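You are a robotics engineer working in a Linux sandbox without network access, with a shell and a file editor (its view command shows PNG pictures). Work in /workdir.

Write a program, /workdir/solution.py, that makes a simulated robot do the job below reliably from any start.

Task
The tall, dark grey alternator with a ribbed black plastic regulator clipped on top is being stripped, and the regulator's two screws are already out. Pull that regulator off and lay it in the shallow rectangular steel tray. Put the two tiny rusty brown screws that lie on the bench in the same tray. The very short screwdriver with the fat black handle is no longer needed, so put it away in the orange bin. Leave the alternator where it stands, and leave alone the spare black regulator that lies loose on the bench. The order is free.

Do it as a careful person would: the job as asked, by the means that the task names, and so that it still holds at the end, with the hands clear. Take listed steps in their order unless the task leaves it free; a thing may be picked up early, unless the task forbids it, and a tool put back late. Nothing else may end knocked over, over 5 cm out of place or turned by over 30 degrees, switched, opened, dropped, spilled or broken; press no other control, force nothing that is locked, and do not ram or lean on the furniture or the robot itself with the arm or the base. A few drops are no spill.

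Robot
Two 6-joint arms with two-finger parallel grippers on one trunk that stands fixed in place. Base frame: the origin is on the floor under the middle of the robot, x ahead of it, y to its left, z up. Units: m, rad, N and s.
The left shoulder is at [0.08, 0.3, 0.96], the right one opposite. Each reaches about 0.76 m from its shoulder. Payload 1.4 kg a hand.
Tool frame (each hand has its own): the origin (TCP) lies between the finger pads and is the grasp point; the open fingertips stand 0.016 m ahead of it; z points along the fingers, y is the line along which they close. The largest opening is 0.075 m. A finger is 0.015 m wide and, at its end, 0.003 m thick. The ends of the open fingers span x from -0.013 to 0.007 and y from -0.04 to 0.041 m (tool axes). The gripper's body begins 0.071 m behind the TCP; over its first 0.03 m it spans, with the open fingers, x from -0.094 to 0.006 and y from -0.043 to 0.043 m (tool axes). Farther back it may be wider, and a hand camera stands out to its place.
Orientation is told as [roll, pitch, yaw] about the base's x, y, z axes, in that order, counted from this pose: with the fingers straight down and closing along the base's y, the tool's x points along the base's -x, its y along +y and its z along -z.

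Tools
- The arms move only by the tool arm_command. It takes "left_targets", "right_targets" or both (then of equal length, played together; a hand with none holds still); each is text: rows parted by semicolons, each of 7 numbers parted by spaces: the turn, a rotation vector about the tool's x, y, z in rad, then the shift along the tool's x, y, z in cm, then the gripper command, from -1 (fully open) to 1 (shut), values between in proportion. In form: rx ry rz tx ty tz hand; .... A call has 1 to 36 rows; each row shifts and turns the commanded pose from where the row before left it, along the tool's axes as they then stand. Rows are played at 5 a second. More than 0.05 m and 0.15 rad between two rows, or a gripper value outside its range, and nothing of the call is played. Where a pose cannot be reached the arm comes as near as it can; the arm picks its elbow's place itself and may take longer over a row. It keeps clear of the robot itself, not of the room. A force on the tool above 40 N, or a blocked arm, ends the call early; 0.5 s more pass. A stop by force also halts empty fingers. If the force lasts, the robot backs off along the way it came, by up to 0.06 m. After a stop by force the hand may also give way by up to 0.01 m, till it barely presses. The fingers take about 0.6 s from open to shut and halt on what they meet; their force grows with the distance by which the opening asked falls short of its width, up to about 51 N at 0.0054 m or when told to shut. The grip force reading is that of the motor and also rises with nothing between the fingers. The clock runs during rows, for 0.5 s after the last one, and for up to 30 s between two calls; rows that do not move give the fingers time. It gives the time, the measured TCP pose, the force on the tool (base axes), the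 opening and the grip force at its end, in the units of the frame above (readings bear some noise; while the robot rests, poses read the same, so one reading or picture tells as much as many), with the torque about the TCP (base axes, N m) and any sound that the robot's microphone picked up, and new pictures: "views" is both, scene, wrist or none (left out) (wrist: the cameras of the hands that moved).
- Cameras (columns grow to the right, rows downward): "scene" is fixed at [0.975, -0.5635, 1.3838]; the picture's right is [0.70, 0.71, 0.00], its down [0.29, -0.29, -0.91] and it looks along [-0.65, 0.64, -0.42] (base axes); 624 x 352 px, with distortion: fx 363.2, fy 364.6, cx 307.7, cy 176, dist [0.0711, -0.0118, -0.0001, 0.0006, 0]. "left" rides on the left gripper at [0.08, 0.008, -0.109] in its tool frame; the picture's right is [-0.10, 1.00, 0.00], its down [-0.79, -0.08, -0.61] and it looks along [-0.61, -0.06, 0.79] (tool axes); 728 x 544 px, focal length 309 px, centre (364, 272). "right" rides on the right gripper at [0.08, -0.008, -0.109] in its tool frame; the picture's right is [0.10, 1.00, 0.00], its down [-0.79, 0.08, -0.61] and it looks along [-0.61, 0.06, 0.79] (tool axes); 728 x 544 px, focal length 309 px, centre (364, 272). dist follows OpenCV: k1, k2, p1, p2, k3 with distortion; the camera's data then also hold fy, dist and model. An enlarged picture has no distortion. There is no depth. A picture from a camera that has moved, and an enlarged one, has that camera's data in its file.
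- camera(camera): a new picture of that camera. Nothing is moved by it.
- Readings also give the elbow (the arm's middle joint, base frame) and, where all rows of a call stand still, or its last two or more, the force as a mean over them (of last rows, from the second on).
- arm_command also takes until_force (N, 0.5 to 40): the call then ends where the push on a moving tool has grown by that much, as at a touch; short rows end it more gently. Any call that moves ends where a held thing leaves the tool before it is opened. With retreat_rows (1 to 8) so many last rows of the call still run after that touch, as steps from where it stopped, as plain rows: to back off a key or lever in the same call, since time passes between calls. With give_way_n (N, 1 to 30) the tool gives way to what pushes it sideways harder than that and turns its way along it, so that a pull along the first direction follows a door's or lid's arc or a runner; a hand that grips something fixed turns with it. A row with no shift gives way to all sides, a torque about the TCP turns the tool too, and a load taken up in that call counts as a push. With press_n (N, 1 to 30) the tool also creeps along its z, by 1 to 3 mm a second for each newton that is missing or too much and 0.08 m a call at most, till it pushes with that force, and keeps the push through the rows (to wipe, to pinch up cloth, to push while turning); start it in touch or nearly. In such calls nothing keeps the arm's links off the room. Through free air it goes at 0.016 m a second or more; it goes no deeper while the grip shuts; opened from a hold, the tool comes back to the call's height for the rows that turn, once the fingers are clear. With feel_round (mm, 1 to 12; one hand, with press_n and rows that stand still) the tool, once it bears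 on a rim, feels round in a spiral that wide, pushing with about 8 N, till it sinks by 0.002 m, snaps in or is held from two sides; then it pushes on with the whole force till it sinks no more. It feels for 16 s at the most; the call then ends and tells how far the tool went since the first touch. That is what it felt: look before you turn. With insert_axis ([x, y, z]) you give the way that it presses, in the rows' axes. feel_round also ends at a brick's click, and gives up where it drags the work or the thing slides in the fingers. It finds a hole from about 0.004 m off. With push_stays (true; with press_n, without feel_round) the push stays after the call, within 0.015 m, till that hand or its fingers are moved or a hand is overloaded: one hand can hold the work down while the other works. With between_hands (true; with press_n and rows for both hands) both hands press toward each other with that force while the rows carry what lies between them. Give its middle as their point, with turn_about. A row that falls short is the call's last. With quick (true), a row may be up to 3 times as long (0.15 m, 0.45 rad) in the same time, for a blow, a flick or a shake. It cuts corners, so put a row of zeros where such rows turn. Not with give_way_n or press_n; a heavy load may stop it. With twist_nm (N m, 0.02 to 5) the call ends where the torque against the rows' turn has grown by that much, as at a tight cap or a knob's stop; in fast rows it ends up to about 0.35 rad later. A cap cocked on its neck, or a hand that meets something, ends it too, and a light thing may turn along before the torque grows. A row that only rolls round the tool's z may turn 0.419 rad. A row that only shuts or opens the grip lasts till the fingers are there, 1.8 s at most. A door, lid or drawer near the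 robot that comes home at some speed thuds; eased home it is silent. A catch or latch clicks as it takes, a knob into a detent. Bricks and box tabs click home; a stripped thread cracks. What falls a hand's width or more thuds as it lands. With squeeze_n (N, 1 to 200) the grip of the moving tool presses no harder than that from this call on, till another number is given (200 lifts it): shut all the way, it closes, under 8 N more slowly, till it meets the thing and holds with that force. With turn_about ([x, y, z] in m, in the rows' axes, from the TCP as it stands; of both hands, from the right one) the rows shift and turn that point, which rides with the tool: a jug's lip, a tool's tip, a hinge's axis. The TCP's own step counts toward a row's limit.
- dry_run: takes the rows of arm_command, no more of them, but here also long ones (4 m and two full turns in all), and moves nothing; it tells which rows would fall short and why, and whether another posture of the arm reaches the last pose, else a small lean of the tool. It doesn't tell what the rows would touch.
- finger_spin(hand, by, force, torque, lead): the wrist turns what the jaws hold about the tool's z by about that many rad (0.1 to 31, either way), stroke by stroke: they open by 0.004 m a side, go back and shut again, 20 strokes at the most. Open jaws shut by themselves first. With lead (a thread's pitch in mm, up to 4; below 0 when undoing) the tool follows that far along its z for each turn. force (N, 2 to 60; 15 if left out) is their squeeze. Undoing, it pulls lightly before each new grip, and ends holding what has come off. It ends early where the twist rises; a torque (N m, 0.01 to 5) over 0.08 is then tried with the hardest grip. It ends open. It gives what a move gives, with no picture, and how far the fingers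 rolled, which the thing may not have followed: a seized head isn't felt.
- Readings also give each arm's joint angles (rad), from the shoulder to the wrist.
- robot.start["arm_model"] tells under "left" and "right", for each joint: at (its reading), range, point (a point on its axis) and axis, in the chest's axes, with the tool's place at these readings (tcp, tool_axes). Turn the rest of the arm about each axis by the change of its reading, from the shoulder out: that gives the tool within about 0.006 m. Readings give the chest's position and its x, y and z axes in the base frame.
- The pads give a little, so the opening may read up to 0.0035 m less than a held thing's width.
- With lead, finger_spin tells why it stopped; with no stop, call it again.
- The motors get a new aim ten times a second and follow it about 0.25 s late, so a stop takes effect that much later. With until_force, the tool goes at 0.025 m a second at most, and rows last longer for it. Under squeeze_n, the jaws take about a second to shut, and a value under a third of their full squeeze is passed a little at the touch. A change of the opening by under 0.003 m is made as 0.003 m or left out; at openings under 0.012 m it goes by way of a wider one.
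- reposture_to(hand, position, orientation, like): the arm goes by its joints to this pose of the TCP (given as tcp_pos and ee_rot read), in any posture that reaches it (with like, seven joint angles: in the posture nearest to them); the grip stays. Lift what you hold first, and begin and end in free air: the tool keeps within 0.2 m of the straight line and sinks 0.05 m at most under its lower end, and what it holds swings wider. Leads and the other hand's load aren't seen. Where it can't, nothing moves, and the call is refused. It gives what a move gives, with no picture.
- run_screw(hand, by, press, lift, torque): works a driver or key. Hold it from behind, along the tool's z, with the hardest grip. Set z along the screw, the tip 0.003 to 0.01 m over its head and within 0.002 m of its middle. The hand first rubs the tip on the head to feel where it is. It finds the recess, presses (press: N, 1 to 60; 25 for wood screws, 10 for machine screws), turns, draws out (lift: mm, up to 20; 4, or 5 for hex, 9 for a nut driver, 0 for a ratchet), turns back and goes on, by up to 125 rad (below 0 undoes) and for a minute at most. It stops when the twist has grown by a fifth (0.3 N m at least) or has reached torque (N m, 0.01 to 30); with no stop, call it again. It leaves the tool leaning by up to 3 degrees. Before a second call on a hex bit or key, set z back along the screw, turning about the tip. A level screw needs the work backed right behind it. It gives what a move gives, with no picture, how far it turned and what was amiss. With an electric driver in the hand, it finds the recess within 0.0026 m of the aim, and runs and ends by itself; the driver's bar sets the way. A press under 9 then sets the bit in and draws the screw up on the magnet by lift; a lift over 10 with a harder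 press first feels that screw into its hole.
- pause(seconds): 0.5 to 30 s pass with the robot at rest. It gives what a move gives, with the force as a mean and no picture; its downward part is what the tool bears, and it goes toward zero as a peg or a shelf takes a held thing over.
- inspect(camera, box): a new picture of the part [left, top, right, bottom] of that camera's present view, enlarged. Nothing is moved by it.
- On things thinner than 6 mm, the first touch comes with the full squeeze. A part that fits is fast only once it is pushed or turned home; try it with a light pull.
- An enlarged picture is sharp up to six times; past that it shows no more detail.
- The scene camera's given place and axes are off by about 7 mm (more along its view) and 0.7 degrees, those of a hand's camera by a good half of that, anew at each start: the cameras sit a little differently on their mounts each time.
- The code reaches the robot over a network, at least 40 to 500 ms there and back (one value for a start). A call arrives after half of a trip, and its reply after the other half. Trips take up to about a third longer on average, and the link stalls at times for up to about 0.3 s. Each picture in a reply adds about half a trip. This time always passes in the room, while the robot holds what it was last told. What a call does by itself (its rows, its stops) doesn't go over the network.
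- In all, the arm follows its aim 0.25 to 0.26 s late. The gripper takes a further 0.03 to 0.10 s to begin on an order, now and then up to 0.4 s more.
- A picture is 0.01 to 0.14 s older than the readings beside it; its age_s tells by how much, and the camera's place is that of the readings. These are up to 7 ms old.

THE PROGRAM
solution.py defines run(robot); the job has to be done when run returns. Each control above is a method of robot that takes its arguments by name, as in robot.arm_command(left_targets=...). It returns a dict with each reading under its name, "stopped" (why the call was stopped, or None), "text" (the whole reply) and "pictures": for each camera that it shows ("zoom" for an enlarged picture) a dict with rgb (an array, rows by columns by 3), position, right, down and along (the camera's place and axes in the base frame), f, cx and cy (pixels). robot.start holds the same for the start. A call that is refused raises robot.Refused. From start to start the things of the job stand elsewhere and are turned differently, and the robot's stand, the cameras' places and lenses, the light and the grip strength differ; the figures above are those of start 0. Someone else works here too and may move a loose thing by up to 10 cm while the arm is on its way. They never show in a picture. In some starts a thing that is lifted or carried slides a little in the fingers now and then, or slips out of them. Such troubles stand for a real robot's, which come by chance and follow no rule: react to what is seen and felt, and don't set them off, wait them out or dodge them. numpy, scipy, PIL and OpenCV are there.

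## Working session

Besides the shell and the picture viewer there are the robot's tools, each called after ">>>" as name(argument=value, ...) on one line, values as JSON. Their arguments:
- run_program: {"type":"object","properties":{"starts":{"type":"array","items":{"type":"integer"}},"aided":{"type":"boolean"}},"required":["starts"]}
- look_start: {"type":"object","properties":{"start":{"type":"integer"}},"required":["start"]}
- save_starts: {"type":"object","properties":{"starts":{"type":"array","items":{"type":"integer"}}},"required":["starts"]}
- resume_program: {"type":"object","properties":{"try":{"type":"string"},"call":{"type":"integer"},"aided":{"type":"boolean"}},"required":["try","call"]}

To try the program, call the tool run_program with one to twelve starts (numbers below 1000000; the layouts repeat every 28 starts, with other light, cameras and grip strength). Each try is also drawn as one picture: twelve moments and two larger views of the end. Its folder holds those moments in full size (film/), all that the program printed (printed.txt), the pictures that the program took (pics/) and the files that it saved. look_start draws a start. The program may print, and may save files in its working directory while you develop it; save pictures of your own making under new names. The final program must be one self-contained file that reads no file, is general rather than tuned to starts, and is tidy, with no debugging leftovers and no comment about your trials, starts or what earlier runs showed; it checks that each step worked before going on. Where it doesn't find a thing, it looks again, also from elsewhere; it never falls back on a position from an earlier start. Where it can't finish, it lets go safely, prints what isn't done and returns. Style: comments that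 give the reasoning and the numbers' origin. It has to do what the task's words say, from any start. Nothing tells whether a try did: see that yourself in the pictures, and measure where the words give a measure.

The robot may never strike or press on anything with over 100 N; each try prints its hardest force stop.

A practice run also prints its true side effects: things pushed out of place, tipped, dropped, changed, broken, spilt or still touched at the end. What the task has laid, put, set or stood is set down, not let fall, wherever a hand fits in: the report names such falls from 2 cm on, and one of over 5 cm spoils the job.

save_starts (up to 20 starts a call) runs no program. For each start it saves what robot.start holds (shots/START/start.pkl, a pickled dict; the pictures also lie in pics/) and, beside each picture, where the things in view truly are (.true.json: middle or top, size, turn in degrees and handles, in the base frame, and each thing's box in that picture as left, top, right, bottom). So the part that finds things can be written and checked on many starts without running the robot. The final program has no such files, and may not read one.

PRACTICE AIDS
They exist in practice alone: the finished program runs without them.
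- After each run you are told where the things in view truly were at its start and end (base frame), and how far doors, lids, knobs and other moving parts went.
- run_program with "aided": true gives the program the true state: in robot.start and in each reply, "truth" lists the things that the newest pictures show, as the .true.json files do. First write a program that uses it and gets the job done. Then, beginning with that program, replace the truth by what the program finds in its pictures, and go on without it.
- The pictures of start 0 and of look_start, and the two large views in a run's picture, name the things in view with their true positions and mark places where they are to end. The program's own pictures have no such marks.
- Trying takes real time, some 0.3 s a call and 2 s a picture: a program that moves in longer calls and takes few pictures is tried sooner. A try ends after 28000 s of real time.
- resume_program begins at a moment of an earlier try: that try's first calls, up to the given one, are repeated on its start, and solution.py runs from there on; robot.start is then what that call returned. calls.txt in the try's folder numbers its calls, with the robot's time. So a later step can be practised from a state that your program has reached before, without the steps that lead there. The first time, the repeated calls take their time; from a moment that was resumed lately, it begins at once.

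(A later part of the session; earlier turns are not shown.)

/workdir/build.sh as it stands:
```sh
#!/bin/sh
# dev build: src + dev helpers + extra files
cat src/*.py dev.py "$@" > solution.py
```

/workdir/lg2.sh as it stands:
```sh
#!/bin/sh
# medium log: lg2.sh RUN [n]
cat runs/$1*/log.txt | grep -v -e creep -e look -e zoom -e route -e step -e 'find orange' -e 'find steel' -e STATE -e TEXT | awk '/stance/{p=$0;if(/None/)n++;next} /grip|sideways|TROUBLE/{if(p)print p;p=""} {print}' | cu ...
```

>>> resume_program(try="028_start24", call=151)

```text
start 24: the program ran to its end; ended at 441 s after 80 calls; force stops 0; side effects: none; picture: runs/050_start24/film.png
truly, at the start (base frame, m): worn regulator middle [0.548, 0.036, 1.022], turned -78.0 degrees; regulator screw middle [0.46, -0.118, 0.886], turned -35.0 degrees; steel parts tray middle [0.56, -0.125, 0.891], turned 0.0 degrees; regulator screw middle [0.467, -0.07, 0.886], turned -102.0 degrees; stubby screwdriver middle [0.595, 0.237, 0.896], turned -90.0 degrees; orange parts bin middle [0.54, -0.25, 0.915], turned 0.0 degrees; red test lead middle [0.451, 0.185, 0.831]; red tool tin middle [0.521, 0.413, 0.892], turned -19.0 degrees; cross bit middle [0.513, 0.424, 0.89], turned -105.0 degrees; black test lead middle [0.451, 0.154, 0.806]; red test probe middle [0.484, 0.151, 0.885], turned -22.0 degrees; multimeter dial middle [0.603, 0.312, 0.915], turned to 0.0 degrees (shut -100.0, open 100.0); digital multimeter middle [0.612, 0.313, 0.901], turned -86.0 degrees; red tin lid middle [0.541, 0.469, 0.892], turned to 180.0 degrees (shut 0.0, open 180.0); black test probe middle [0.519, 0.089, 0.885], turned -26.0 degrees; cross-peen hammer middle [0.51, -0.535, 0.894],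 turned -102.0 degrees
truly, at the end (base frame, m): worn regulator middle [0.548, 0.036, 1.022], turned -78.0 degrees; steel parts tray top [0.56, -0.122, 0.883], turned 0.0 degrees; regulator screw middle [0.509, -0.103, 0.888], turned 51.0 degrees; steel parts tray middle [0.56, -0.122, 0.891], turned 0.0 degrees; regulator screw middle [0.515, -0.139, 0.89], turned -82.0 degrees; stubby screwdriver middle [0.539, -0.253, 0.897], turned 7.0 degrees; orange parts bin middle [0.535, -0.262, 0.915], turned 0.0 degrees; cross bit middle [0.513, 0.41, 0.89], turned -103.0 degrees; red test probe middle [0.484, 0.151, 0.885], turned -22.0 degrees; cross bit middle [0.513, 0.424, 0.89], turned -105.0 degrees; red tool tin middle [0.521, 0.413, 0.892], turned -19.0 degrees; cross-peen hammer middle [0.51, -0.535, 0.894], turned -102.0 degrees; red test lead middle [0.451, 0.185, 0.831]; flat bit middle [0.552, 0.396, 0.89], turned -113.0 degrees; flat bit middle [0.551, 0.407, 0.89], turned -117.0 degrees; multimeter dial middle [0.603, 0.312, 0.915], turned to 0.0 degrees (shut -100.0, open 100.0)
truly, parts that move: multimeter dial turns from -100 (shut) to 100 (open) degrees: 0 at the start, 0 to 0 on the way, 0 at the end; red tin lid turns from 0 (shut) to 180 (open) degrees: 180 at the start, 180 to 180 on the way, 180 at the end; small bench drawer slides from 0 (shut) to 320 (open) mm: 0 at the start, 0 to 0 on the way, 0 at the end
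['028_start24', '151', 'SCREWDRIVER', 'drop', '220']
DROP at [ 544.  -185.5  969.7]
None
```

>>> resume_program(try="028_start24", call=151)

```text
start 24: the program ran to its end; ended at 383 s after 54 calls; force stops 0; side effects: none; picture: runs/051_start24/film.png
truly, at the start (base frame, m): worn regulator middle [0.548, 0.036, 1.022], turned -78.0 degrees; regulator screw middle [0.46, -0.118, 0.886], turned -35.0 degrees; steel parts tray middle [0.56, -0.125, 0.891], turned 0.0 degrees; regulator screw middle [0.467, -0.07, 0.886], turned -102.0 degrees; stubby screwdriver middle [0.595, 0.237, 0.896], turned -90.0 degrees; orange parts bin middle [0.54, -0.25, 0.915], turned 0.0 degrees; red test lead middle [0.451, 0.185, 0.831]; red tool tin middle [0.521, 0.413, 0.892], turned -19.0 degrees; cross bit middle [0.513, 0.424, 0.89], turned -105.0 degrees; black test lead middle [0.451, 0.154, 0.806]; red test probe middle [0.484, 0.151, 0.885], turned -22.0 degrees; multimeter dial middle [0.603, 0.312, 0.915], turned to 0.0 degrees (shut -100.0, open 100.0); digital multimeter middle [0.612, 0.313, 0.901], turned -86.0 degrees; red tin lid middle [0.541, 0.469, 0.892], turned to 180.0 degrees (shut 0.0, open 180.0); black test probe middle [0.519, 0.089, 0.885], turned -26.0 degrees; cross-peen hammer middle [0.51, -0.535, 0.894], turned -102.0 degrees
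truly, at the end (base frame, m): worn regulator middle [0.548, 0.036, 1.022], turned -78.0 degrees; steel parts tray top [0.56, -0.124, 0.883], turned 0.0 degrees; regulator screw middle [0.509, -0.104, 0.888], turned 53.0 degrees; steel parts tray middle [0.56, -0.124, 0.891], turned 0.0 degrees; regulator screw middle [0.515, -0.14, 0.89], turned -82.0 degrees; stubby screwdriver middle [0.544, -0.251, 0.897], turned -180.0 degrees; orange parts bin middle [0.54, -0.251, 0.915], turned 0.0 degrees; cross bit middle [0.513, 0.41, 0.89], turned -103.0 degrees; red test probe middle [0.484, 0.151, 0.885], turned -22.0 degrees; cross bit middle [0.513, 0.424, 0.89], turned -105.0 degrees; red tool tin middle [0.521, 0.413, 0.892], turned -19.0 degrees; cross-peen hammer middle [0.51, -0.535, 0.894], turned -102.0 degrees; red test lead middle [0.451, 0.185, 0.831]; flat bit middle [0.552, 0.396, 0.89], turned -113.0 degrees; flat bit middle [0.551, 0.407, 0.89], turned -117.0 degrees; multimeter dial middle [0.603, 0.312, 0.915], turned to 0.0 degrees (shut -100.0, open 100.0)
truly, parts that move: multimeter dial turns from -100 (shut) to 100 (open) degrees: 0 at the start, 0 to 0 on the way, 0 at the end; red tin lid turns from 0 (shut) to 180 (open) degrees: 180 at the start, 180 to 180 on the way, 180 at the end; small bench drawer slides from 0 (shut) to 320 (open) mm: 0 at the start, 0 to 0 on the way, 0 at the end
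['028_start24', '151', 'SCREWDRIVER', 'drop', '235']
DROP at [ 545.7 -201.1  973. ]
None
```

>>> resume_program(try="028_start24", call=151)

```text
start 24: the program ran to its end; ended at 374 s after 50 calls; force stops 0; side effects: stubby screwdriver was dropped, not set down; stubby screwdriver was let fall 5 cm into its place; picture: runs/052_start24/film.png
truly, at the start (base frame, m): worn regulator middle [0.548, 0.036, 1.022], turned -78.0 degrees; regulator screw middle [0.46, -0.118, 0.886], turned -35.0 degrees; steel parts tray middle [0.56, -0.125, 0.891], turned 0.0 degrees; regulator screw middle [0.467, -0.07, 0.886], turned -102.0 degrees; stubby screwdriver middle [0.595, 0.237, 0.896], turned -90.0 degrees; orange parts bin middle [0.54, -0.25, 0.915], turned 0.0 degrees; red test lead middle [0.451, 0.185, 0.831]; red tool tin middle [0.521, 0.413, 0.892], turned -19.0 degrees; cross bit middle [0.513, 0.424, 0.89], turned -105.0 degrees; black test lead middle [0.451, 0.154, 0.806]; red test probe middle [0.484, 0.151, 0.885], turned -22.0 degrees; multimeter dial middle [0.603, 0.312, 0.915], turned to 0.0 degrees (shut -100.0, open 100.0); digital multimeter middle [0.612, 0.313, 0.901], turned -86.0 degrees; red tin lid middle [0.541, 0.469, 0.892], turned to 180.0 degrees (shut 0.0, open 180.0); black test probe middle [0.519, 0.089, 0.885], turned -26.0 degrees; cross-peen hammer middle [0.51, -0.535, 0.894], turned -102.0 degrees
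truly, at the end (base frame, m): worn regulator middle [0.548, 0.036, 1.022], turned -78.0 degrees; steel parts tray top [0.56, -0.125, 0.883], turned 0.0 degrees; regulator screw middle [0.509, -0.105, 0.888], turned 52.0 degrees; steel parts tray middle [0.56, -0.125, 0.891], turned 0.0 degrees; regulator screw middle [0.515, -0.141, 0.89], turned -82.0 degrees; stubby screwdriver middle [0.541, -0.248, 0.897], turned 3.0 degrees; orange parts bin middle [0.539, -0.25, 0.915], turned 0.0 degrees; cross bit middle [0.513, 0.41, 0.89], turned -103.0 degrees; red test probe middle [0.484, 0.151, 0.885], turned -22.0 degrees; cross bit middle [0.513, 0.424, 0.89], turned -105.0 degrees; red tool tin middle [0.521, 0.413, 0.892], turned -19.0 degrees; cross-peen hammer middle [0.51, -0.535, 0.894], turned -102.0 degrees; red test lead middle [0.451, 0.185, 0.831]; flat bit middle [0.552, 0.396, 0.89], turned -113.0 degrees; flat bit middle [0.551, 0.407, 0.89], turned -117.0 degrees; multimeter dial middle [0.603, 0.312, 0.915], turned to 0.0 degrees (shut -100.0, open 100.0)
truly, parts that move: multimeter dial turns from -100 (shut) to 100 (open) degrees: 0 at the start, 0 to 0 on the way, 0 at the end; red tin lid turns from 0 (shut) to 180 (open) degrees: 180 at the start, 180 to 180 on the way, 180 at the end; small bench drawer slides from 0 (shut) to 320 (open) mm: 0 at the start, 0 to 0 on the way, 0 at the end
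['028_start24', '151', 'SCREWDRIVER', 'drop', '258']
DROP at [ 545.1 -219.8  964.6]
None
```

```bash
cd /workdir; for r in 049 050 052; do ./lg2.sh $r 30 110 | grep -v -e 'find screwdriver 14' -e RES; echo; done; grep -l "let fall\|dropped" -r runs/*/ --include=*.txt | head
```

```text
== screwdriver
DROP at [ 546.4 -178.1  972.8]
  stance right (array([ 521.1, -248.9,  892. ,    0.5,   20.6,    0. ]), 'room 6.3')
TROUBLE the screwdriver slipped out of the fingers
== screwdriver
  find screwdriver 3 0.53 [ 504 -137  894] [104   0   0] | 0.13 [ 508 -154  894] [103   0   0] | 0.10 [ 469 -2
  find fallen screwdriver 3 0.54 [ 504 -137  897] [108   2   0] | 0.32 [ 498 -157  910] [110  16   0] | 0.27 [
  find screwdriver 6 0.57 [ 505 -137  894] [102   0   0] | 0.26 [547 -24 894] [-13   0   0] | 0.14 [ 507 -153 
  find fallen screwdriver 6 0.58 [ 503 -137  897] [ 94 -10   0] | 0.32 [ 498 -159  910] [112  22   0] | 0.31 [
  find screwdriver 1 0.27 [ 508 -131  894] [278   0   0] | 0.26 [ 495 -122  894] [268   0   0] | 0.16 [ 494 -1
  stance right (array([499.4, -92.9, 890. ,  92. ,  30. ,   0. ]), 'room 1.6')
   sideways 3.4
  grip 0.0 [0.5 0.8 1.6]
TROUBLE the fingers shut to 0.0 mm at the screwdriver
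== screwdriver
  find screwdriver 3 0.68 [ 505 -143  894] [114   0   0] | 0.68 [ 504 -143  894] [114   0   0] | 0.13 [554 -11
  find fallen screwdriver 3 0.46 [ 503 -144  896] [120   6   0] | 0.22 [ 497 -158  910] [124  20   0] | 0.04 [
  find screwdriver 1 0.46 [ 502 -144  894] [104   0   0] | 0.23 [ 510 -165  894] [194   0   0] | 0.11 [ 511 -1
  stance right None
   sideways 2.2
  grip 31.5 [2.5 1.6 1. ]
   lift [-0.9 -0.3 -0.5] 31.5 [-10.2  -3.9  -3.9]
== screwdriver
  find screwdriver 3 1.25 [ 522 -253  894] [182   0   0] | 1.25 [ 523 -253  894] [180   0   0] | 1.24 [ 523 -2
  find fallen screwdriver 3 0.87 [ 525 -253  893] [-180    8    0] | 0.87 [ 525 -252  893] [-180    8    0] | 

== screwdriver
DROP at [ 544.  -185.5  969.7]
  stance right (array([ 521.1, -248.9,  892. ,    0.5,   20.6,    0. ]), 'room 6.3')
TROUBLE the screwdriver slipped out of the fingers
== screwdriver
  find screwdriver 3 0.26 [ 671 -204  894] [115   0   0] | 0.19 [ 515 -186  894] [178   0   0] | 0.11 [641 -68
  find fallen screwdriver 3 0.26 [ 512 -187  900] [ 0 -4  0] | 0.20 [ 513 -187  897] [-180  -18    0] | 0.12 [
  find screwdriver 3 0.41 [ 515 -187  894] [-1  0  0] | 0.11 [ 477 -248  894] [-108    0    0] | 0.11 [557 -12
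  find fallen screwdriver 3 0.41 [ 511 -187  898] [-2  4  0] | 0.13 [ 477 -248  897] [-98 -20   0] | 0.01 [ 54
  find screwdriver 6 0.40 [ 516 -186  894] [-1  0  0] | 0.24 [ 552 -187  894] [-2  0  0] | 0.21 [ 551 -187  89
  find fallen screwdriver 6 0.49 [ 510 -188  903] [-2  4  0] | 0.49 [ 510 -188  903] [-2  4  0] | 0.47 [ 515 -
  find fallen screwdriver 1 0.62 [ 507 -188  905] [-2  8  0] | 0.46 [ 513 -189  902] [-4  2  0] | 0.37 [ 482 -
  stance right (array([ 556.8, -194.1,  901.3,   -2. ,   24. ,  -15. ]), 'room 5.4')
   sideways 0.8
TROUBLE the fingers met something at the fallen screwdriver
== screwdriver
  find screwdriver 3 0.31 [ 510 -188  894] [-1  0  0] | 0.07 [ 479 -221  894] [-110    0    0] | 0.05 [ 473 -2
  find fallen screwdriver 3 0.55 [ 508 -188  898] [-2 -2  0] | 0.51 [ 508 -188  897] [-2 -2  0] | 0.16 [ 586 -
  find fallen screwdriver 1 0.56 [ 500 -187  902] [-2 -8  0] | 0.49 [ 490 -184  918] [0 2 0] | 0.47 [ 486 -185
  stance right (array([ 558.3, -194.2,  892.5,   -2. ,   36. ,  -15. ]), 'room 1.3')
   sideways 0.4
  grip 5.9 [-2.7 -0.2  0.5]
   lift [ -0.2   0.3 -14.5] 6.0 [-0.6 -0.4 -3.2]
== screwdriver
  find screwdriver 3 0.93 [ 519 -255  894] [7 0 0] | 0.92 [ 519 -254  894] [7 0 0] | 0.09 [ 588 -392  894] [16
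  find fallen screwdriver 3 0.94 [ 518 -254  896] [ 6 -6  0] | 0.94 [ 519 -254  896] [ 6 -6  0] | 0.94 [ 519 -

== screwdriver
DROP at [ 545.1 -219.8  964.6]
  stance right (array([ 521.1, -248.9,  892. ,    0.5,   20.6,    0. ]), 'room 6.3')
TROUBLE the screwdriver slipped out of the fingers
== screwdriver
  find screwdriver 3 0.74 [ 487 -249  894] [-17   0   0] | 0.32 [ 496 -254  894] [-27   0   0] | 0.09 [ 465 -1
  find fallen screwdriver 3 0.73 [ 492 -251  897] [-10 -28   0] | 0.72 [ 494 -252  895] [-14 -30   0] | 0.65 [
  find screwdriver 6 0.76 [ 486 -250  894] [-13   0   0] | 0.29 [ 503 -252  894] [-7  0  0] | 0.20 [ 590 -371 
  find fallen screwdriver 6 0.83 [ 496 -252  896] [-10 -36   0] | 0.83 [ 494 -252  898] [ -8 -36   0] | 0.80 [
  find screwdriver 1 1.23 [ 486 -250  894] [-13   0   0] | 1.22 [ 486 -249  894] [-14   0   0] | 0.03 [ 505 -3
  stance right (array([ 532.5, -257.3,  889.8,  -13. ,   24. ,    0. ]), 'room 8.4')
   sideways 0.0
  grip 6.1 [1.  0.4 1. ]
   lift [ 0.1 -0.4 -0.5] 6.1 [-12.1  -1.3  -5.5]
== screwdriver
  find screwdriver 3 1.34 [ 521 -248  894] [3 0 0] | 1.32 [ 521 -248  894] [4 0 0] | 0.29 [ 452 -250  894] [90
  find fallen screwdriver 3 0.91 [ 522 -248  894] [ 2 -4  0] | 0.89 [ 522 -249  895] [ 4 -6  0] | 0.12 [ 540 -
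```

```bash
cd /workdir && for f in runs/*/log.txt; do if ! grep -q DROP $f; then s=$(grep -e 'slipped' -e 'left the tool' $f | grep -v -e TEXT | cut -c1-60 | tr '\n' ';'); [ -n "$s" ] && echo "${f:5:13} $s" | sed 's/STOPPED stopped in row//g; s/TROUBLE the//g; s/out of the fingers//g; s/: the held[^;]*//g'; fi; done; printf '028_start24 184 REGULATOR drop 20\n028_start24 184 REGULATOR drop 60\n028_start24 184 REGULATOR drop 110\n' > res.txt; grep -A14 "picked regulator" runs/047_start112/log.txt | grep step | cut -c1-70
```

```text
013_start4/lo stopped in row 5 (left hand); ;TROUBLE it slipped ;
016_start4/lo  1 (right hand); screwdriver slipped ;
016_start7/lo  11 (right hand); screwdriver slipped ;
020_start14/l  11 (right hand); screwdriver slipped ;
027_start20/l  5 (right hand); screw slipped ;
027_start21/l  12 (right hand); screwdriver slipped ;
028_start25/l  11 (right hand); screwdriver slipped ;
028_start26/l  5 (right hand); screw slipped ;
046_start105/  3 (right hand);
   step right [ 544.9   -4.2 1066.9    8.5   51.6   -0.2] [ -3.5  -0.9
   step right [ 555.2  -56.6 1057.2    4.4   51.6   -0.1] [-5.   0.5 -
   step right [ 556.6  -64.  1019.2    3.9   51.6   -0.1] [-5.2  0.5 -
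   step right [559.5 -79.  933.3   2.7  51.6  -0.1] [-5.3 -1.5  3.6] 4
   step right [ 568.3 -123.9  933.5   -0.8   51.6    0. ] [-5.5 -1.7 -
   step right [ 568.3 -123.9  933.5   -0.8   51.6    0. ] [-5.7 -1.8 -
```

>>> resume_program(try="028_start24", call=184)

```text
start 24: the program ran to its end; ended at 580 s after 64 calls; force stops 0; side effects: none; picture: runs/053_start24/film.png
truly, at the start (base frame, m): worn regulator middle [0.548, 0.036, 1.022], turned -78.0 degrees; regulator screw middle [0.46, -0.118, 0.886], turned -35.0 degrees; steel parts tray middle [0.56, -0.125, 0.891], turned 0.0 degrees; regulator screw middle [0.467, -0.07, 0.886], turned -102.0 degrees; stubby screwdriver middle [0.595, 0.237, 0.896], turned -90.0 degrees; orange parts bin middle [0.54, -0.25, 0.915], turned 0.0 degrees; red test lead middle [0.451, 0.185, 0.831]; red tool tin middle [0.521, 0.413, 0.892], turned -19.0 degrees; cross bit middle [0.513, 0.424, 0.89], turned -105.0 degrees; black test lead middle [0.451, 0.154, 0.806]; red test probe middle [0.484, 0.151, 0.885], turned -22.0 degrees; multimeter dial middle [0.603, 0.312, 0.915], turned to 0.0 degrees (shut -100.0, open 100.0); digital multimeter middle [0.612, 0.313, 0.901], turned -86.0 degrees; red tin lid middle [0.541, 0.469, 0.892], turned to 180.0 degrees (shut 0.0, open 180.0); black test probe middle [0.519, 0.089, 0.885], turned -26.0 degrees; cross-peen hammer middle [0.51, -0.535, 0.894], turned -102.0 degrees
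truly, at the end (base frame, m): worn regulator middle [0.585, -0.128, 0.894], turned -84.0 degrees; steel parts tray top [0.56, -0.125, 0.883], turned 0.0 degrees; steel parts tray middle [0.56, -0.125, 0.891], turned 0.0 degrees; regulator screw middle [0.515, -0.142, 0.89], turned -82.0 degrees; stubby screwdriver middle [0.538, -0.248, 0.899], turned -89.0 degrees; orange parts bin middle [0.54, -0.25, 0.915], turned 0.0 degrees; cross bit middle [0.513, 0.41, 0.89], turned -103.0 degrees; red test probe middle [0.484, 0.151, 0.885], turned -22.0 degrees; cross bit middle [0.513, 0.424, 0.89], turned -105.0 degrees; red tool tin middle [0.521, 0.413, 0.892], turned -19.0 degrees; cross-peen hammer middle [0.51, -0.535, 0.894], turned -102.0 degrees; red test lead middle [0.451, 0.185, 0.831]; flat bit middle [0.552, 0.396, 0.89], turned -113.0 degrees; flat bit middle [0.551, 0.407, 0.89], turned -117.0 degrees; multimeter dial middle [0.603, 0.312, 0.915], turned to 0.0 degrees (shut -100.0, open 100.0); red tin lid middle [0.541, 0.469, 0.892], turned to 180.0 degrees (shut 0.0, open 180.0)
truly, parts that move: multimeter dial turns from -100 (shut) to 100 (open) degrees: 0 at the start, 0 to 0 on the way, 0 at the end; red tin lid turns from 0 (shut) to 180 (open) degrees: 180 at the start, 180 to 180 on the way, 180 at the end; small bench drawer slides from 0 (shut) to 320 (open) mm: 0 at the start, 0 to 0 on the way, 0 at the end; wrench socket turns from 0 (shut) to 360 (open) degrees: 0 at the start, 0 to 0 on the way, 0 at the end; wrench direction switch slides from -3 (shut) to 3 (open) mm: -3 at the start, -3 to -3 on the way, -3 at the end
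['028_start24', '184', 'REGULATOR', 'drop', '20']
DROP at [ 534.7   14.8 1041.7]
None
```

>>> resume_program(try="028_start24", call=184)

```text
start 24: the program ran to its end; ended at 553 s after 66 calls; force stops 0; side effects: alternator regulator was dropped, not set down; worn regulator was let fall 13 cm into its place; picture: runs/054_start24/film.png
truly, at the start (base frame, m): worn regulator middle [0.548, 0.036, 1.022], turned -78.0 degrees; regulator screw middle [0.46, -0.118, 0.886], turned -35.0 degrees; steel parts tray middle [0.56, -0.125, 0.891], turned 0.0 degrees; regulator screw middle [0.467, -0.07, 0.886], turned -102.0 degrees; stubby screwdriver middle [0.595, 0.237, 0.896], turned -90.0 degrees; orange parts bin middle [0.54, -0.25, 0.915], turned 0.0 degrees; red test lead middle [0.451, 0.185, 0.831]; red tool tin middle [0.521, 0.413, 0.892], turned -19.0 degrees; cross bit middle [0.513, 0.424, 0.89], turned -105.0 degrees; black test lead middle [0.451, 0.154, 0.806]; red test probe middle [0.484, 0.151, 0.885], turned -22.0 degrees; multimeter dial middle [0.603, 0.312, 0.915], turned to 0.0 degrees (shut -100.0, open 100.0); digital multimeter middle [0.612, 0.313, 0.901], turned -86.0 degrees; red tin lid middle [0.541, 0.469, 0.892], turned to 180.0 degrees (shut 0.0, open 180.0); black test probe middle [0.519, 0.089, 0.885], turned -26.0 degrees; cross-peen hammer middle [0.51, -0.535, 0.894], turned -102.0 degrees
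truly, at the end (base frame, m): worn regulator middle [0.576, -0.12, 0.894], turned -90.0 degrees; steel parts tray top [0.559, -0.126, 0.883], turned 1.0 degrees; regulator screw middle [0.508, -0.105, 0.888], turned 50.0 degrees; steel parts tray middle [0.559, -0.126, 0.891], turned 1.0 degrees; regulator screw middle [0.513, -0.148, 0.888], turned -50.0 degrees; stubby screwdriver middle [0.538, -0.248, 0.899], turned -89.0 degrees; orange parts bin middle [0.54, -0.25, 0.915], turned 0.0 degrees; cross bit middle [0.513, 0.41, 0.89], turned -103.0 degrees; red test probe middle [0.484, 0.151, 0.885], turned -22.0 degrees; cross bit middle [0.513, 0.424, 0.89], turned -105.0 degrees; red tool tin middle [0.521, 0.413, 0.892], turned -19.0 degrees; cross-peen hammer middle [0.51, -0.535, 0.894], turned -102.0 degrees; red test lead middle [0.451, 0.185, 0.831]; flat bit middle [0.552, 0.396, 0.89], turned -113.0 degrees; flat bit middle [0.551, 0.407, 0.89], turned -117.0 degrees; multimeter dial middle [0.603, 0.312, 0.915], turned to 0.0 degrees (shut -100.0, open 100.0)
truly, parts that move: multimeter dial turns from -100 (shut) to 100 (open) degrees: 0 at the start, 0 to 0 on the way, 0 at the end; red tin lid turns from 0 (shut) to 180 (open) degrees: 180 at the start, 180 to 180 on the way, 180 at the end; wrench socket turns from 0 (shut) to 360 (open) degrees: 0 at the start, 0 to 0 on the way, 0 at the end; wrench direction switch slides from -3 (shut) to 3 (open) mm: -3 at the start, -3 to -3 on the way, -3 at the end; small bench drawer slides from 0 (shut) to 320 (open) mm: 0 at the start, 0 to 0 on the way, 0 at the end
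['028_start24', '184', 'REGULATOR', 'drop', '60']
DROP at [ 540.8  -21.2 1039.7]
None
```

>>> resume_program(try="028_start24", call=184)

```text
start 24: the program ran to its end; ended at 515 s after 64 calls; force stops 0; side effects: none; picture: runs/055_start24/film.png
truly, at the start (base frame, m): worn regulator middle [0.548, 0.036, 1.022], turned -78.0 degrees; regulator screw middle [0.46, -0.118, 0.886], turned -35.0 degrees; steel parts tray middle [0.56, -0.125, 0.891], turned 0.0 degrees; regulator screw middle [0.467, -0.07, 0.886], turned -102.0 degrees; stubby screwdriver middle [0.595, 0.237, 0.896], turned -90.0 degrees; orange parts bin middle [0.54, -0.25, 0.915], turned 0.0 degrees; red test lead middle [0.451, 0.185, 0.831]; red tool tin middle [0.521, 0.413, 0.892], turned -19.0 degrees; cross bit middle [0.513, 0.424, 0.89], turned -105.0 degrees; black test lead middle [0.451, 0.154, 0.806]; red test probe middle [0.484, 0.151, 0.885], turned -22.0 degrees; multimeter dial middle [0.603, 0.312, 0.915], turned to 0.0 degrees (shut -100.0, open 100.0); digital multimeter middle [0.612, 0.313, 0.901], turned -86.0 degrees; red tin lid middle [0.541, 0.469, 0.892], turned to 180.0 degrees (shut 0.0, open 180.0); black test probe middle [0.519, 0.089, 0.885], turned -26.0 degrees; cross-peen hammer middle [0.51, -0.535, 0.894], turned -102.0 degrees
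truly, at the end (base frame, m): worn regulator middle [0.581, -0.121, 0.894], turned -88.0 degrees; steel parts tray top [0.56, -0.125, 0.883], turned 0.0 degrees; regulator screw middle [0.509, -0.105, 0.888], turned 53.0 degrees; steel parts tray middle [0.56, -0.125, 0.891], turned 0.0 degrees; regulator screw middle [0.515, -0.142, 0.89], turned -82.0 degrees; stubby screwdriver middle [0.538, -0.248, 0.899], turned -89.0 degrees; orange parts bin middle [0.54, -0.25, 0.915], turned 0.0 degrees; cross bit middle [0.513, 0.41, 0.89], turned -103.0 degrees; red test probe middle [0.484, 0.151, 0.885], turned -22.0 degrees; cross bit middle [0.513, 0.424, 0.89], turned -105.0 degrees; red tool tin middle [0.521, 0.413, 0.892], turned -19.0 degrees; cross-peen hammer middle [0.51, -0.535, 0.894], turned -102.0 degrees; red test lead middle [0.451, 0.185, 0.831]; flat bit middle [0.552, 0.396, 0.89], turned -113.0 degrees; flat bit middle [0.551, 0.407, 0.89], turned -117.0 degrees; multimeter dial middle [0.603, 0.312, 0.915], turned to 0.0 degrees (shut -100.0, open 100.0)
truly, parts that move: multimeter dial turns from -100 (shut) to 100 (open) degrees: 0 at the start, 0 to 0 on the way, 0 at the end; red tin lid turns from 0 (shut) to 180 (open) degrees: 180 at the start, 180 to 180 on the way, 180 at the end; wrench socket turns from 0 (shut) to 360 (open) degrees: 0 at the start, 0 to 0 on the way, 0 at the end; small bench drawer slides from 0 (shut) to 320 (open) mm: 0 at the start, 0 to 0 on the way, 0 at the end
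['028_start24', '184', 'REGULATOR', 'drop', '110']
DROP at [ 547.3  -59.8 1015.1]
None
```

```bash
cd /workdir; for r in 054; do ./lg2.sh $r 30 110 | grep -v -e 'find screwdriver 14' -e RES; echo; done; ./build.sh
```

```text
== regulator
DROP at [ 540.8  -21.2 1039.7]
  stance right (array([ 563.9, -126.4,  886.7,   -0.8,   49.4,    0. ]), 'room 10.5')
TROUBLE the regulator slipped out of the fingers
== regulator
  find regulator on the alternator 3 0.13 [ 629  142 1025] [ 23  10 -13] | 0.12 [ 627  122 1024] [19 18 -3] | 
  find regulator 3 0.09 [501  16 893] [32  0  0] | 0.09 [423 114 891] [-91   0   0] | 0.09 [541 -22 895] [-1  
  find fallen regulator 3 0.32 [587 -87 911] [-124   -7   -4] | 0.27 [584 -88 914] [-122   -6   -7] | 0.18 [ 5
  find fallen regulator 3 0.18 [575  80 908] [ 49  10 -12] | 0.17 [664 132 906] [-147   -3    4] | 0.14 [498  
  find regulator 6 0.11 [ 518 -116  897] [-8  0  0] | 0.09 [736 -90 898] [188   0   0] | 0.07 [ 567 -120  899]
  find fallen regulator 6 0.43 [586 -87 912] [-124   -6   -3] | 0.43 [587 -87 911] [-125   -7   -3] | 0.43 [58
  find fallen regulator 6 0.11 [ 564 -120  903] [  2  26 -26] | 0.11 [ 569 -124  903] [ 38 -10  18] | 0.11 [ 5
  find fallen regulator 1 0.71 [587 -87 912] [-125   -7   -4] | 0.67 [588 -84 911] [-124   -8   -4] | 0.27 [52
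  stance right (array([ 561.9, -121.6,  892.3,   56. ,   30. ,    3. ]), 'room 13.0')
   sideways 0.4
  grip 28.3 [-7.  -1.4  0.8]
   lift [-1.4 -0.   0.4] 28.3 [-10.6  -3.   -3.5]
== regulator
  find regulator 3 0.23 [ 589 -119  900] [181   0   0] | 0.14 [ 596 -120  896] [176   0   0] | 0.11 [ 554 -113
  find regulator 3 0.25 [ 591 -120  899] [181   0   0] | 0.15 [ 596 -120  895] [177   0   0] | 0.10 [ 552 -114
  find fallen regulator 3 0.36 [ 588 -120  901] [-180   11    0] | 0.36 [ 588 -120  901] [-180   10    0] | 0.
  find fallen regulator 3 0.12 [637 -11 906] [33 29 17] | 0.11 [510 -87 900] [  1  -6 -30] | 0.10 [ 505 -111  
```

>>> run_program(starts=[113,114,115,116,117,118])

```text
start 113: the program ran to its end; ended at 441 s after 260 calls; force stops 0; side effects: none; picture: runs/056_start113/film.png
truly, at the start (base frame, m): worn regulator middle [0.548, 0.036, 1.022], turned -78.0 degrees; steel parts tray top [0.56, -0.125, 0.883], turned 0.0 degrees; steel parts tray middle [0.56, -0.125, 0.891], turned 0.0 degrees; regulator screw middle [0.454, -0.074, 0.886], turned -30.0 degrees; stubby screwdriver middle [0.595, 0.237, 0.896], turned -90.0 degrees; orange parts bin middle [0.54, -0.25, 0.915], turned 0.0 degrees; red test lead middle [0.451, 0.185, 0.831]; red tool tin middle [0.521, 0.413, 0.892], turned -19.0 degrees; cross bit middle [0.513, 0.424, 0.89], turned -105.0 degrees; black test lead middle [0.451, 0.154, 0.806]; red test probe middle [0.484, 0.151, 0.885], turned -22.0 degrees; multimeter dial middle [0.603, 0.312, 0.915], turned to 0.0 degrees (shut -100.0, open 100.0); digital multimeter middle [0.612, 0.313, 0.901], turned -86.0 degrees; red tin lid middle [0.541, 0.469, 0.892], turned to 180.0 degrees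 (shut 0.0, open 180.0); black test probe middle [0.519, 0.089, 0.885], turned -26.0 degrees; cross-peen hammer middle [0.51, -0.535, 0.894], turned -102.0 degrees
truly, at the end (base frame, m): worn regulator middle [0.575, -0.125, 0.898], turned -89.0 degrees; steel parts tray top [0.56, -0.125, 0.883], turned 0.0 degrees; regulator screw middle [0.517, -0.106, 0.888], turned -67.0 degrees; steel parts tray middle [0.56, -0.125, 0.891], turned 0.0 degrees; regulator screw middle [0.514, -0.14, 0.89], turned -62.0 degrees; stubby screwdriver middle [0.542, -0.249, 0.899], turned -91.0 degrees; orange parts bin middle [0.54, -0.25, 0.915], turned 0.0 degrees; cross bit middle [0.513, 0.424, 0.89], turned -105.0 degrees; red tool tin middle [0.521, 0.413, 0.892], turned -19.0 degrees; red test probe middle [0.484, 0.151, 0.885], turned -22.0 degrees; cross-peen hammer middle [0.51, -0.535, 0.894], turned -102.0 degrees; red test lead middle [0.451, 0.185, 0.831]; multimeter dial middle [0.603, 0.312, 0.915], turned to 0.0 degrees (shut -100.0, open 100.0); red tin lid middle [0.541, 0.469, 0.892], turned to 180.0 degrees (shut 0.0, open 180.0); digital multimeter middle [0.612, 0.313, 0.901], turned -86.0 degrees; black test lead middle [0.451, 0.154, 0.806]
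truly, parts that move: multimeter dial turns from -100 (shut) to 100 (open) degrees: 0 at the start, 0 to 0 on the way, 0 at the end; red tin lid turns from 0 (shut) to 180 (open) degrees: 180 at the start, 180 to 180 on the way, 180 at the end; wrench socket turns from 0 (shut) to 360 (open) degrees: 0 at the start, 0 to 0 on the way, 0 at the end; yellow hold button slides from 0 (shut) to 2 (open) mm: -0 at the start, -0 to -0 on the way, -0 at the end; wrench trigger slides from 0 (shut) to 7 (open) mm: -0 at the start, -0 to -0 on the way, -0 at the end; small bench drawer slides from 0 (shut) to 320 (open) mm: 0 at the start, 0 to 0 on the way, 0 at the end; wrench direction switch slides from -3 (shut) to 3 (open) mm: -3 at the start, -3 to -3 on the way, -3 at the end; battery release button slides from 0 (shut) to 2 (open) mm: -0 at the start, -0 to -0 on the way, -0 at the end

start 114: the program ran to its end; ended at 416 s after 253 calls; force stops 0; side effects: none; picture: runs/056_start114/film.png
truly, at the start (base frame, m): worn regulator middle [0.498, 0.036, 1.022], turned -78.0 degrees; steel parts tray top [0.51, -0.125, 0.883], turned 0.0 degrees; steel parts tray middle [0.51, -0.125, 0.891], turned 0.0 degrees; regulator screw middle [0.42, -0.05, 0.886], turned -90.0 degrees; stubby screwdriver middle [0.545, 0.237, 0.896], turned -90.0 degrees; orange parts bin middle [0.49, -0.25, 0.915], turned 0.0 degrees; red test lead middle [0.401, 0.185, 0.831]; black test lead middle [0.401, 0.154, 0.806]; red test probe middle [0.434, 0.151, 0.885], turned -22.0 degrees; red tool tin middle [0.471, 0.413, 0.892], turned -19.0 degrees; cross bit middle [0.463, 0.424, 0.89], turned -105.0 degrees; cross-peen hammer middle [0.46, -0.535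, 0.894], turned -102.0 degrees; multimeter dial middle [0.553, 0.312, 0.915], turned to 0.0 degrees (shut -100.0, open 100.0); red tin lid middle [0.491, 0.469, 0.892], turned to 180.0 degrees (shut 0.0, open 180.0); digital multimeter middle [0.562, 0.313, 0.901], turned -86.0 degrees; black test probe middle [0.469, 0.089, 0.885], turned -26.0 degrees
truly, at the end (base frame, m): worn regulator middle [0.525, -0.126, 0.898], turned -90.0 degrees; steel parts tray top [0.511, -0.126, 0.883], turned 0.0 degrees; regulator screw middle [0.463, -0.106, 0.89], turned 100.0 degrees; steel parts tray middle [0.511, -0.126, 0.891], turned 0.0 degrees; regulator screw middle [0.461, -0.142, 0.89], turned -120.0 degrees; stubby screwdriver middle [0.49, -0.248, 0.899], turned -89.0 degrees; orange parts bin middle [0.49, -0.25, 0.915], turned 0.0 degrees; red tool tin middle [0.471, 0.413, 0.892], turned -19.0 degrees; cross bit middle [0.463, 0.424, 0.89], turned -105.0 degrees; multimeter dial middle [0.553, 0.312, 0.915], turned to 0.0 degrees (shut -100.0, open 100.0); cross-peen hammer middle [0.46, -0.535, 0.894], turned -102.0 degrees; red test lead middle [0.401, 0.185, 0.831]; digital multimeter middle [0.562, 0.313, 0.901], turned -86.0 degrees; red tin lid middle [0.491, 0.469, 0.892], turned to 180.0 degrees (shut 0.0, open 180.0); wrench socket middle [0.637, 0.263, 1.07], turned to 0.0 degrees (shut 0.0, open 360.0); black test probe middle [0.469, 0.089, 0.885], turned -26.0 degrees
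truly, parts that move: multimeter dial turns from -100 (shut) to 100 (open) degrees: 0 at the start, 0 to 0 on the way, 0 at the end; red tin lid turns from 0 (shut) to 180 (open) degrees: 180 at the start, 180 to 180 on the way, 180 at the end; wrench socket turns from 0 (shut) to 360 (open) degrees: 0 at the start, 0 to 0 on the way, 0 at the end; yellow hold button slides from 0 (shut) to 2 (open) mm: -0 at the start, -0 to -0 on the way, -0 at the end; wrench direction switch slides from -3 (shut) to 3 (open) mm: -3 at the start, -3 to -3 on the way, -3 at the end; battery release button slides from 0 (shut) to 2 (open) mm: -0 at the start, -0 to -0 on the way, -0 at the end; wrench trigger slides from 0 (shut) to 7 (open) mm: -0 at the start, -0 to -0 on the way, -0 at the end; small bench drawer slides from 0 (shut) to 320 (open) mm: 0 at the start, 0 to 0 on the way, 0 at the end

start 115: the program ran to its end; ended at 418 s after 233 calls; force stops 0; side effects: none; picture: runs/056_start115/film.png
truly, at the start (base frame, m): worn regulator middle [0.598, 0.086, 1.022], turned -78.0 degrees; steel parts tray middle [0.61, -0.075, 0.891], turned 0.0 degrees; orange parts bin middle [0.59, -0.2, 0.915], turned 0.0 degrees; red test lead middle [0.501, 0.235, 0.831]; black test lead middle [0.501, 0.204, 0.806]; red test probe middle [0.534, 0.201, 0.885], turned -22.0 degrees; cross-peen hammer middle [0.56, -0.485, 0.894], turned -102.0 degrees; black test probe middle [0.569, 0.139, 0.885], turned -26.0 degrees; red tool tin middle [0.571, 0.463, 0.892], turned -19.0 degrees; cross bit middle [0.563, 0.474, 0.89], turned -105.0 degrees; flat bit middle [0.601, 0.457, 0.89], turned -117.0 degrees; multimeter dial middle [0.653, 0.362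, 0.915], turned to 0.0 degrees (shut -100.0, open 100.0); digital multimeter middle [0.662, 0.363, 0.901], turned -86.0 degrees; red tin lid middle [0.591, 0.519, 0.892], turned to 180.0 degrees (shut 0.0, open 180.0); spare regulator middle [0.687, 0.216, 0.894], turned -138.0 degrees; small bench drawer middle [0.644, -0.175, 0.753], slid to 0.0 (shut 0.0, open 0.32)
truly, at the end (base frame, m): worn regulator middle [0.619, -0.076, 0.898], turned -91.0 degrees; steel parts tray top [0.61, -0.075, 0.883], turned 0.0 degrees; regulator screw middle [0.56, -0.098, 0.888], turned -89.0 degrees; steel parts tray middle [0.61, -0.075, 0.891], turned 0.0 degrees; regulator screw middle [0.563, -0.058, 0.89], turned -123.0 degrees; stubby screwdriver middle [0.588, -0.199, 0.899], turned -92.0 degrees; orange parts bin middle [0.59, -0.2, 0.915], turned 0.0 degrees; red test probe middle [0.534, 0.201, 0.885], turned -22.0 degrees; red test lead middle [0.501, 0.235, 0.831]; cross-peen hammer middle [0.56, -0.485, 0.894], turned -102.0 degrees; black test lead middle [0.501, 0.204, 0.806]; black test probe middle [0.569, 0.139, 0.885], turned -26.0 degrees; red tool tin middle [0.571, 0.463, 0.892], turned -19.0 degrees; multimeter dial middle [0.653, 0.362, 0.915], turned to 0.0 degrees (shut -100.0, open 100.0); dirty alternator middle [0.625, 0.092, 0.956], turned -78.0 degrees; digital multimeter middle [0.662, 0.363, 0.901], turned -86.0 degrees
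truly, parts that move: multimeter dial turns from -100 (shut) to 100 (open) degrees: 0 at the start, 0 to 0 on the way, 0 at the end; red tin lid turns from 0 (shut) to 180 (open) degrees: 180 at the start, 180 to 180 on the way, 180 at the end; small bench drawer slides from 0 (shut) to 320 (open) mm: 0 at the start, 0 to 0 on the way, 0 at the end; wrench socket turns from 0 (shut) to 360 (open) degrees: 0 at the start, 0 to 0 on the way, 0 at the end; wrench direction switch slides from -3 (shut) to 3 (open) mm: -3 at the start, -3 to -3 on the way, -3 at the end; yellow hold button slides from 0 (shut) to 2 (open) mm: -0 at the start, -0 to -0 on the way, -0 at the end; battery release button slides from 0 (shut) to 2 (open) mm: -0 at the start, -0 to -0 on the way, -0 at the end; wrench trigger slides from 0 (shut) to 7 (open) mm: -0 at the start, -0 to -0 on the way, -0 at the end

start 116: the program ran to its end; ended at 509 s after 245 calls; force stops 0; side effects: none; picture: runs/056_start116/film.png
truly, at the start (base frame, m): worn regulator middle [0.498, -0.014, 1.022], turned -78.0 degrees; regulator screw middle [0.403, -0.118, 0.886], turned -170.0 degrees; steel parts tray middle [0.51, -0.175, 0.891], turned 0.0 degrees; stubby screwdriver middle [0.545, 0.187, 0.896], turned -90.0 degrees; orange parts bin middle [0.49, -0.3, 0.915], turned 0.0 degrees; cross bit middle [0.463, 0.374, 0.89], turned -105.0 degrees; red tool tin middle [0.471, 0.363, 0.892], turned -19.0 degrees; red test lead middle [0.401, 0.135, 0.831]; red tin lid middle [0.491, 0.419, 0.892], turned to 180.0 degrees (shut 0.0, open 180.0); black test lead middle [0.401, 0.104, 0.806]; red test probe middle [0.434, 0.101, 0.885], turned -22.0 degrees; cross-peen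 hammer middle [0.46, -0.585, 0.894], turned -102.0 degrees; multimeter dial middle [0.553, 0.262, 0.915], turned to 0.0 degrees (shut -100.0, open 100.0); digital multimeter middle [0.562, 0.263, 0.901], turned -86.0 degrees; small bench drawer middle [0.544, -0.275, 0.753], slid to 0.0 (shut 0.0, open 0.32); black test probe middle [0.469, 0.039, 0.885], turned -26.0 degrees
truly, at the end (base frame, m): worn regulator middle [0.525, -0.176, 0.898], turned -91.0 degrees; steel parts tray top [0.51, -0.176, 0.883], turned 0.0 degrees; regulator screw middle [0.461, -0.191, 0.89], turned 170.0 degrees; steel parts tray middle [0.51, -0.176, 0.891], turned 0.0 degrees; regulator screw middle [0.462, -0.157, 0.89], turned -37.0 degrees; stubby screwdriver middle [0.491, -0.301, 0.899], turned -91.0 degrees; orange parts bin middle [0.49, -0.3, 0.915], turned 0.0 degrees; cross bit middle [0.463, 0.374, 0.89], turned -105.0 degrees; red tool tin middle [0.471, 0.363, 0.892], turned -19.0 degrees; red tin lid middle [0.491, 0.419, 0.892], turned to 180.0 degrees (shut 0.0, open 180.0); multimeter dial middle [0.553, 0.262, 0.915], turned to 0.0 degrees (shut -100.0, open 100.0); cross-peen hammer middle [0.46, -0.585, 0.894], turned -102.0 degrees; digital multimeter middle [0.562, 0.263, 0.901], turned -86.0 degrees; red test probe middle [0.434, 0.101, 0.885], turned -22.0 degrees; wrench socket middle [0.637, 0.213, 1.07], turned to 0.0 degrees (shut 0.0, open 360.0); red test lead middle [0.401, 0.135, 0.831]
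truly, parts that move: red tin lid turns from 0 (shut) to 180 (open) degrees: 180 at the start, 180 to 180 on the way, 180 at the end; multimeter dial turns from -100 (shut) to 100 (open) degrees: 0 at the start, 0 to 0 on the way, 0 at the end; small bench drawer slides from 0 (shut) to 320 (open) mm: 0 at the start, 0 to 0 on the way, 0 at the end; wrench socket turns from 0 (shut) to 360 (open) degrees: 0 at the start, 0 to 0 on the way, 0 at the end; yellow hold button slides from 0 (shut) to 2 (open) mm: -0 at the start, -0 to -0 on the way, -0 at the end; wrench direction switch slides from -3 (shut) to 3 (open) mm: -3 at the start, -3 to -3 on the way, -3 at the end; wrench trigger slides from 0 (shut) to 7 (open) mm: -0 at the start, -0 to -0 on the way, -0 at the end; battery release button slides from 0 (shut) to 2 (open) mm: -0 at the start, -0 to -0 on the way, -0 at the end

start 117: the program ran to its end; ended at 418 s after 255 calls; force stops 0; side effects: none; picture: runs/056_start117/film.png
truly, at the start (base frame, m): worn regulator middle [0.548, 0.036, 1.022], turned -78.0 degrees; steel parts tray top [0.56, -0.125, 0.883], turned 0.0 degrees; regulator screw middle [0.457, -0.072, 0.886], turned 109.0 degrees; steel parts tray middle [0.56, -0.125, 0.891], turned 0.0 degrees; regulator screw middle [0.466, -0.154, 0.886], turned 127.0 degrees; stubby screwdriver middle [0.595, 0.237, 0.896], turned -90.0 degrees; orange parts bin middle [0.54, -0.25, 0.915], turned 0.0 degrees; red test lead middle [0.451, 0.185, 0.831]; red tool tin middle [0.521, 0.413, 0.892], turned -19.0 degrees; cross bit middle [0.513, 0.424, 0.89], turned -105.0 degrees; black test lead middle [0.451, 0.154, 0.806]; red test probe middle [0.484,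 0.151, 0.885], turned -22.0 degrees; digital multimeter middle [0.612, 0.313, 0.901], turned -86.0 degrees; red tin lid middle [0.541, 0.469, 0.892], turned to 180.0 degrees (shut 0.0, open 180.0); black test probe middle [0.519, 0.089, 0.885], turned -26.0 degrees; cross-peen hammer middle [0.51, -0.535, 0.894], turned -102.0 degrees
truly, at the end (base frame, m): worn regulator middle [0.576, -0.125, 0.898], turned -90.0 degrees; steel parts tray top [0.56, -0.126, 0.883], turned 0.0 degrees; regulator screw middle [0.514, -0.141, 0.89], turned 100.0 degrees; steel parts tray middle [0.56, -0.126, 0.891], turned 0.0 degrees; regulator screw middle [0.512, -0.106, 0.89], turned 126.0 degrees; stubby screwdriver middle [0.539, -0.248, 0.899], turned -90.0 degrees; orange parts bin middle [0.54, -0.25, 0.915], turned 0.0 degrees; cross bit middle [0.513, 0.424, 0.89], turned -105.0 degrees; cross-peen hammer middle [0.51, -0.535, 0.894], turned -102.0 degrees; red tool tin middle [0.521, 0.413, 0.892], turned -19.0 degrees; red test probe middle [0.484, 0.151, 0.885], turned -22.0 degrees; red test lead middle [0.451, 0.185, 0.831]; red tin lid middle [0.541, 0.469, 0.892], turned to 180.0 degrees (shut 0.0, open 180.0); digital multimeter middle [0.612, 0.313, 0.901], turned -86.0 degrees; black test lead middle [0.451, 0.154, 0.806]; black test probe middle [0.519, 0.089, 0.885], turned -26.0 degrees
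truly, parts that move: red tin lid turns from 0 (shut) to 180 (open) degrees: 180 at the start, 180 to 180 on the way, 180 at the end; multimeter dial turns from -100 (shut) to 100 (open) degrees: 0 at the start, 0 to 0 on the way, 0 at the end; wrench socket turns from 0 (shut) to 360 (open) degrees: 0 at the start, 0 to 0 on the way, 0 at the end; wrench trigger slides from 0 (shut) to 7 (open) mm: -0 at the start, -0 to -0 on the way, -0 at the end; small bench drawer slides from 0 (shut) to 320 (open) mm: 0 at the start, 0 to 0 on the way, 0 at the end; wrench direction switch slides from -3 (shut) to 3 (open) mm: -3 at the start, -3 to -3 on the way, -3 at the end; yellow hold button slides from 0 (shut) to 2 (open) mm: -0 at the start, -0 to -0 on the way, -0 at the end; battery release button slides from 0 (shut) to 2 (open) mm: -0 at the start, -0 to -0 on the way, -0 at the end

start 118: the program ran to its end; ended at 478 s after 273 calls; force stops 0; side effects: none; picture: runs/056_start118/film.png
truly, at the start (base frame, m): worn regulator middle [0.598, 0.036, 1.022], turned -78.0 degrees; steel parts tray top [0.61, -0.125, 0.883], turned 0.0 degrees; regulator screw middle [0.506, -0.082, 0.886], turned -106.0 degrees; steel parts tray middle [0.61, -0.125, 0.891], turned 0.0 degrees; regulator screw middle [0.513, -0.113, 0.886], turned -113.0 degrees; stubby screwdriver middle [0.645, 0.237, 0.896], turned -90.0 degrees; orange parts bin middle [0.59, -0.25, 0.915], turned 0.0 degrees; red test lead middle [0.501, 0.185, 0.831]; black test lead middle [0.501, 0.154, 0.806]; red tool tin middle [0.571, 0.413, 0.892], turned -19.0 degrees; red test probe middle [0.534, 0.151, 0.885], turned -22.0 degrees; cross-peen hammer middle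 [0.56, -0.535, 0.894], turned -102.0 degrees; red tin lid middle [0.591, 0.469, 0.892], turned to 180.0 degrees (shut 0.0, open 180.0); multimeter dial middle [0.653, 0.312, 0.915], turned to 0.0 degrees (shut -100.0, open 100.0); digital multimeter middle [0.662, 0.313, 0.901], turned -86.0 degrees; black test probe middle [0.569, 0.089, 0.885], turned -26.0 degrees
truly, at the end (base frame, m): worn regulator middle [0.625, -0.125, 0.898], turned -90.0 degrees; steel parts tray top [0.61, -0.125, 0.883], turned 0.0 degrees; regulator screw middle [0.568, -0.137, 0.888], turned -79.0 degrees; steel parts tray middle [0.61, -0.125, 0.891], turned 0.0 degrees; regulator screw middle [0.57, -0.107, 0.888], turned -51.0 degrees; stubby screwdriver middle [0.59, -0.248, 0.899], turned -91.0 degrees; orange parts bin middle [0.59, -0.25, 0.915], turned 0.0 degrees; red test probe middle [0.534, 0.151, 0.885], turned -22.0 degrees; red test lead middle [0.501, 0.185, 0.831]; red tool tin middle [0.571, 0.413, 0.892], turned -19.0 degrees; cross-peen hammer middle [0.56, -0.535, 0.894], turned -102.0 degrees; black test lead middle [0.501, 0.154, 0.806]; multimeter dial middle [0.653, 0.312, 0.915], turned to 0.0 degrees (shut -100.0, open 100.0); red tin lid middle [0.591, 0.469, 0.892], turned to 180.0 degrees (shut 0.0, open 180.0); black test probe middle [0.569, 0.089, 0.885], turned -26.0 degrees; digital multimeter middle [0.662, 0.313, 0.901], turned -86.0 degrees
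truly, parts that move: red tin lid turns from 0 (shut) to 180 (open) degrees: 180 at the start, 180 to 180 on the way, 180 at the end; multimeter dial turns from -100 (shut) to 100 (open) degrees: 0 at the start, 0 to 0 on the way, 0 at the end; small bench drawer slides from 0 (shut) to 320 (open) mm: 0 at the start, 0 to 0 on the way, 0 at the end; wrench socket turns from 0 (shut) to 360 (open) degrees: 0 at the start, 0 to 0 on the way, 0 at the end; wrench direction switch slides from -3 (shut) to 3 (open) mm: -3 at the start, -3 to -3 on the way, -3 at the end; yellow hold button slides from 0 (shut) to 2 (open) mm: -0 at the start, -0 to -0 on the way, -0 at the end; battery release button slides from 0 (shut) to 2 (open) mm: -0 at the start, -0 to -0 on the way, -0 at the end; wrench trigger slides from 0 (shut) to 7 (open) mm: -0 at the start, -0 to -0 on the way, -0 at the end
```

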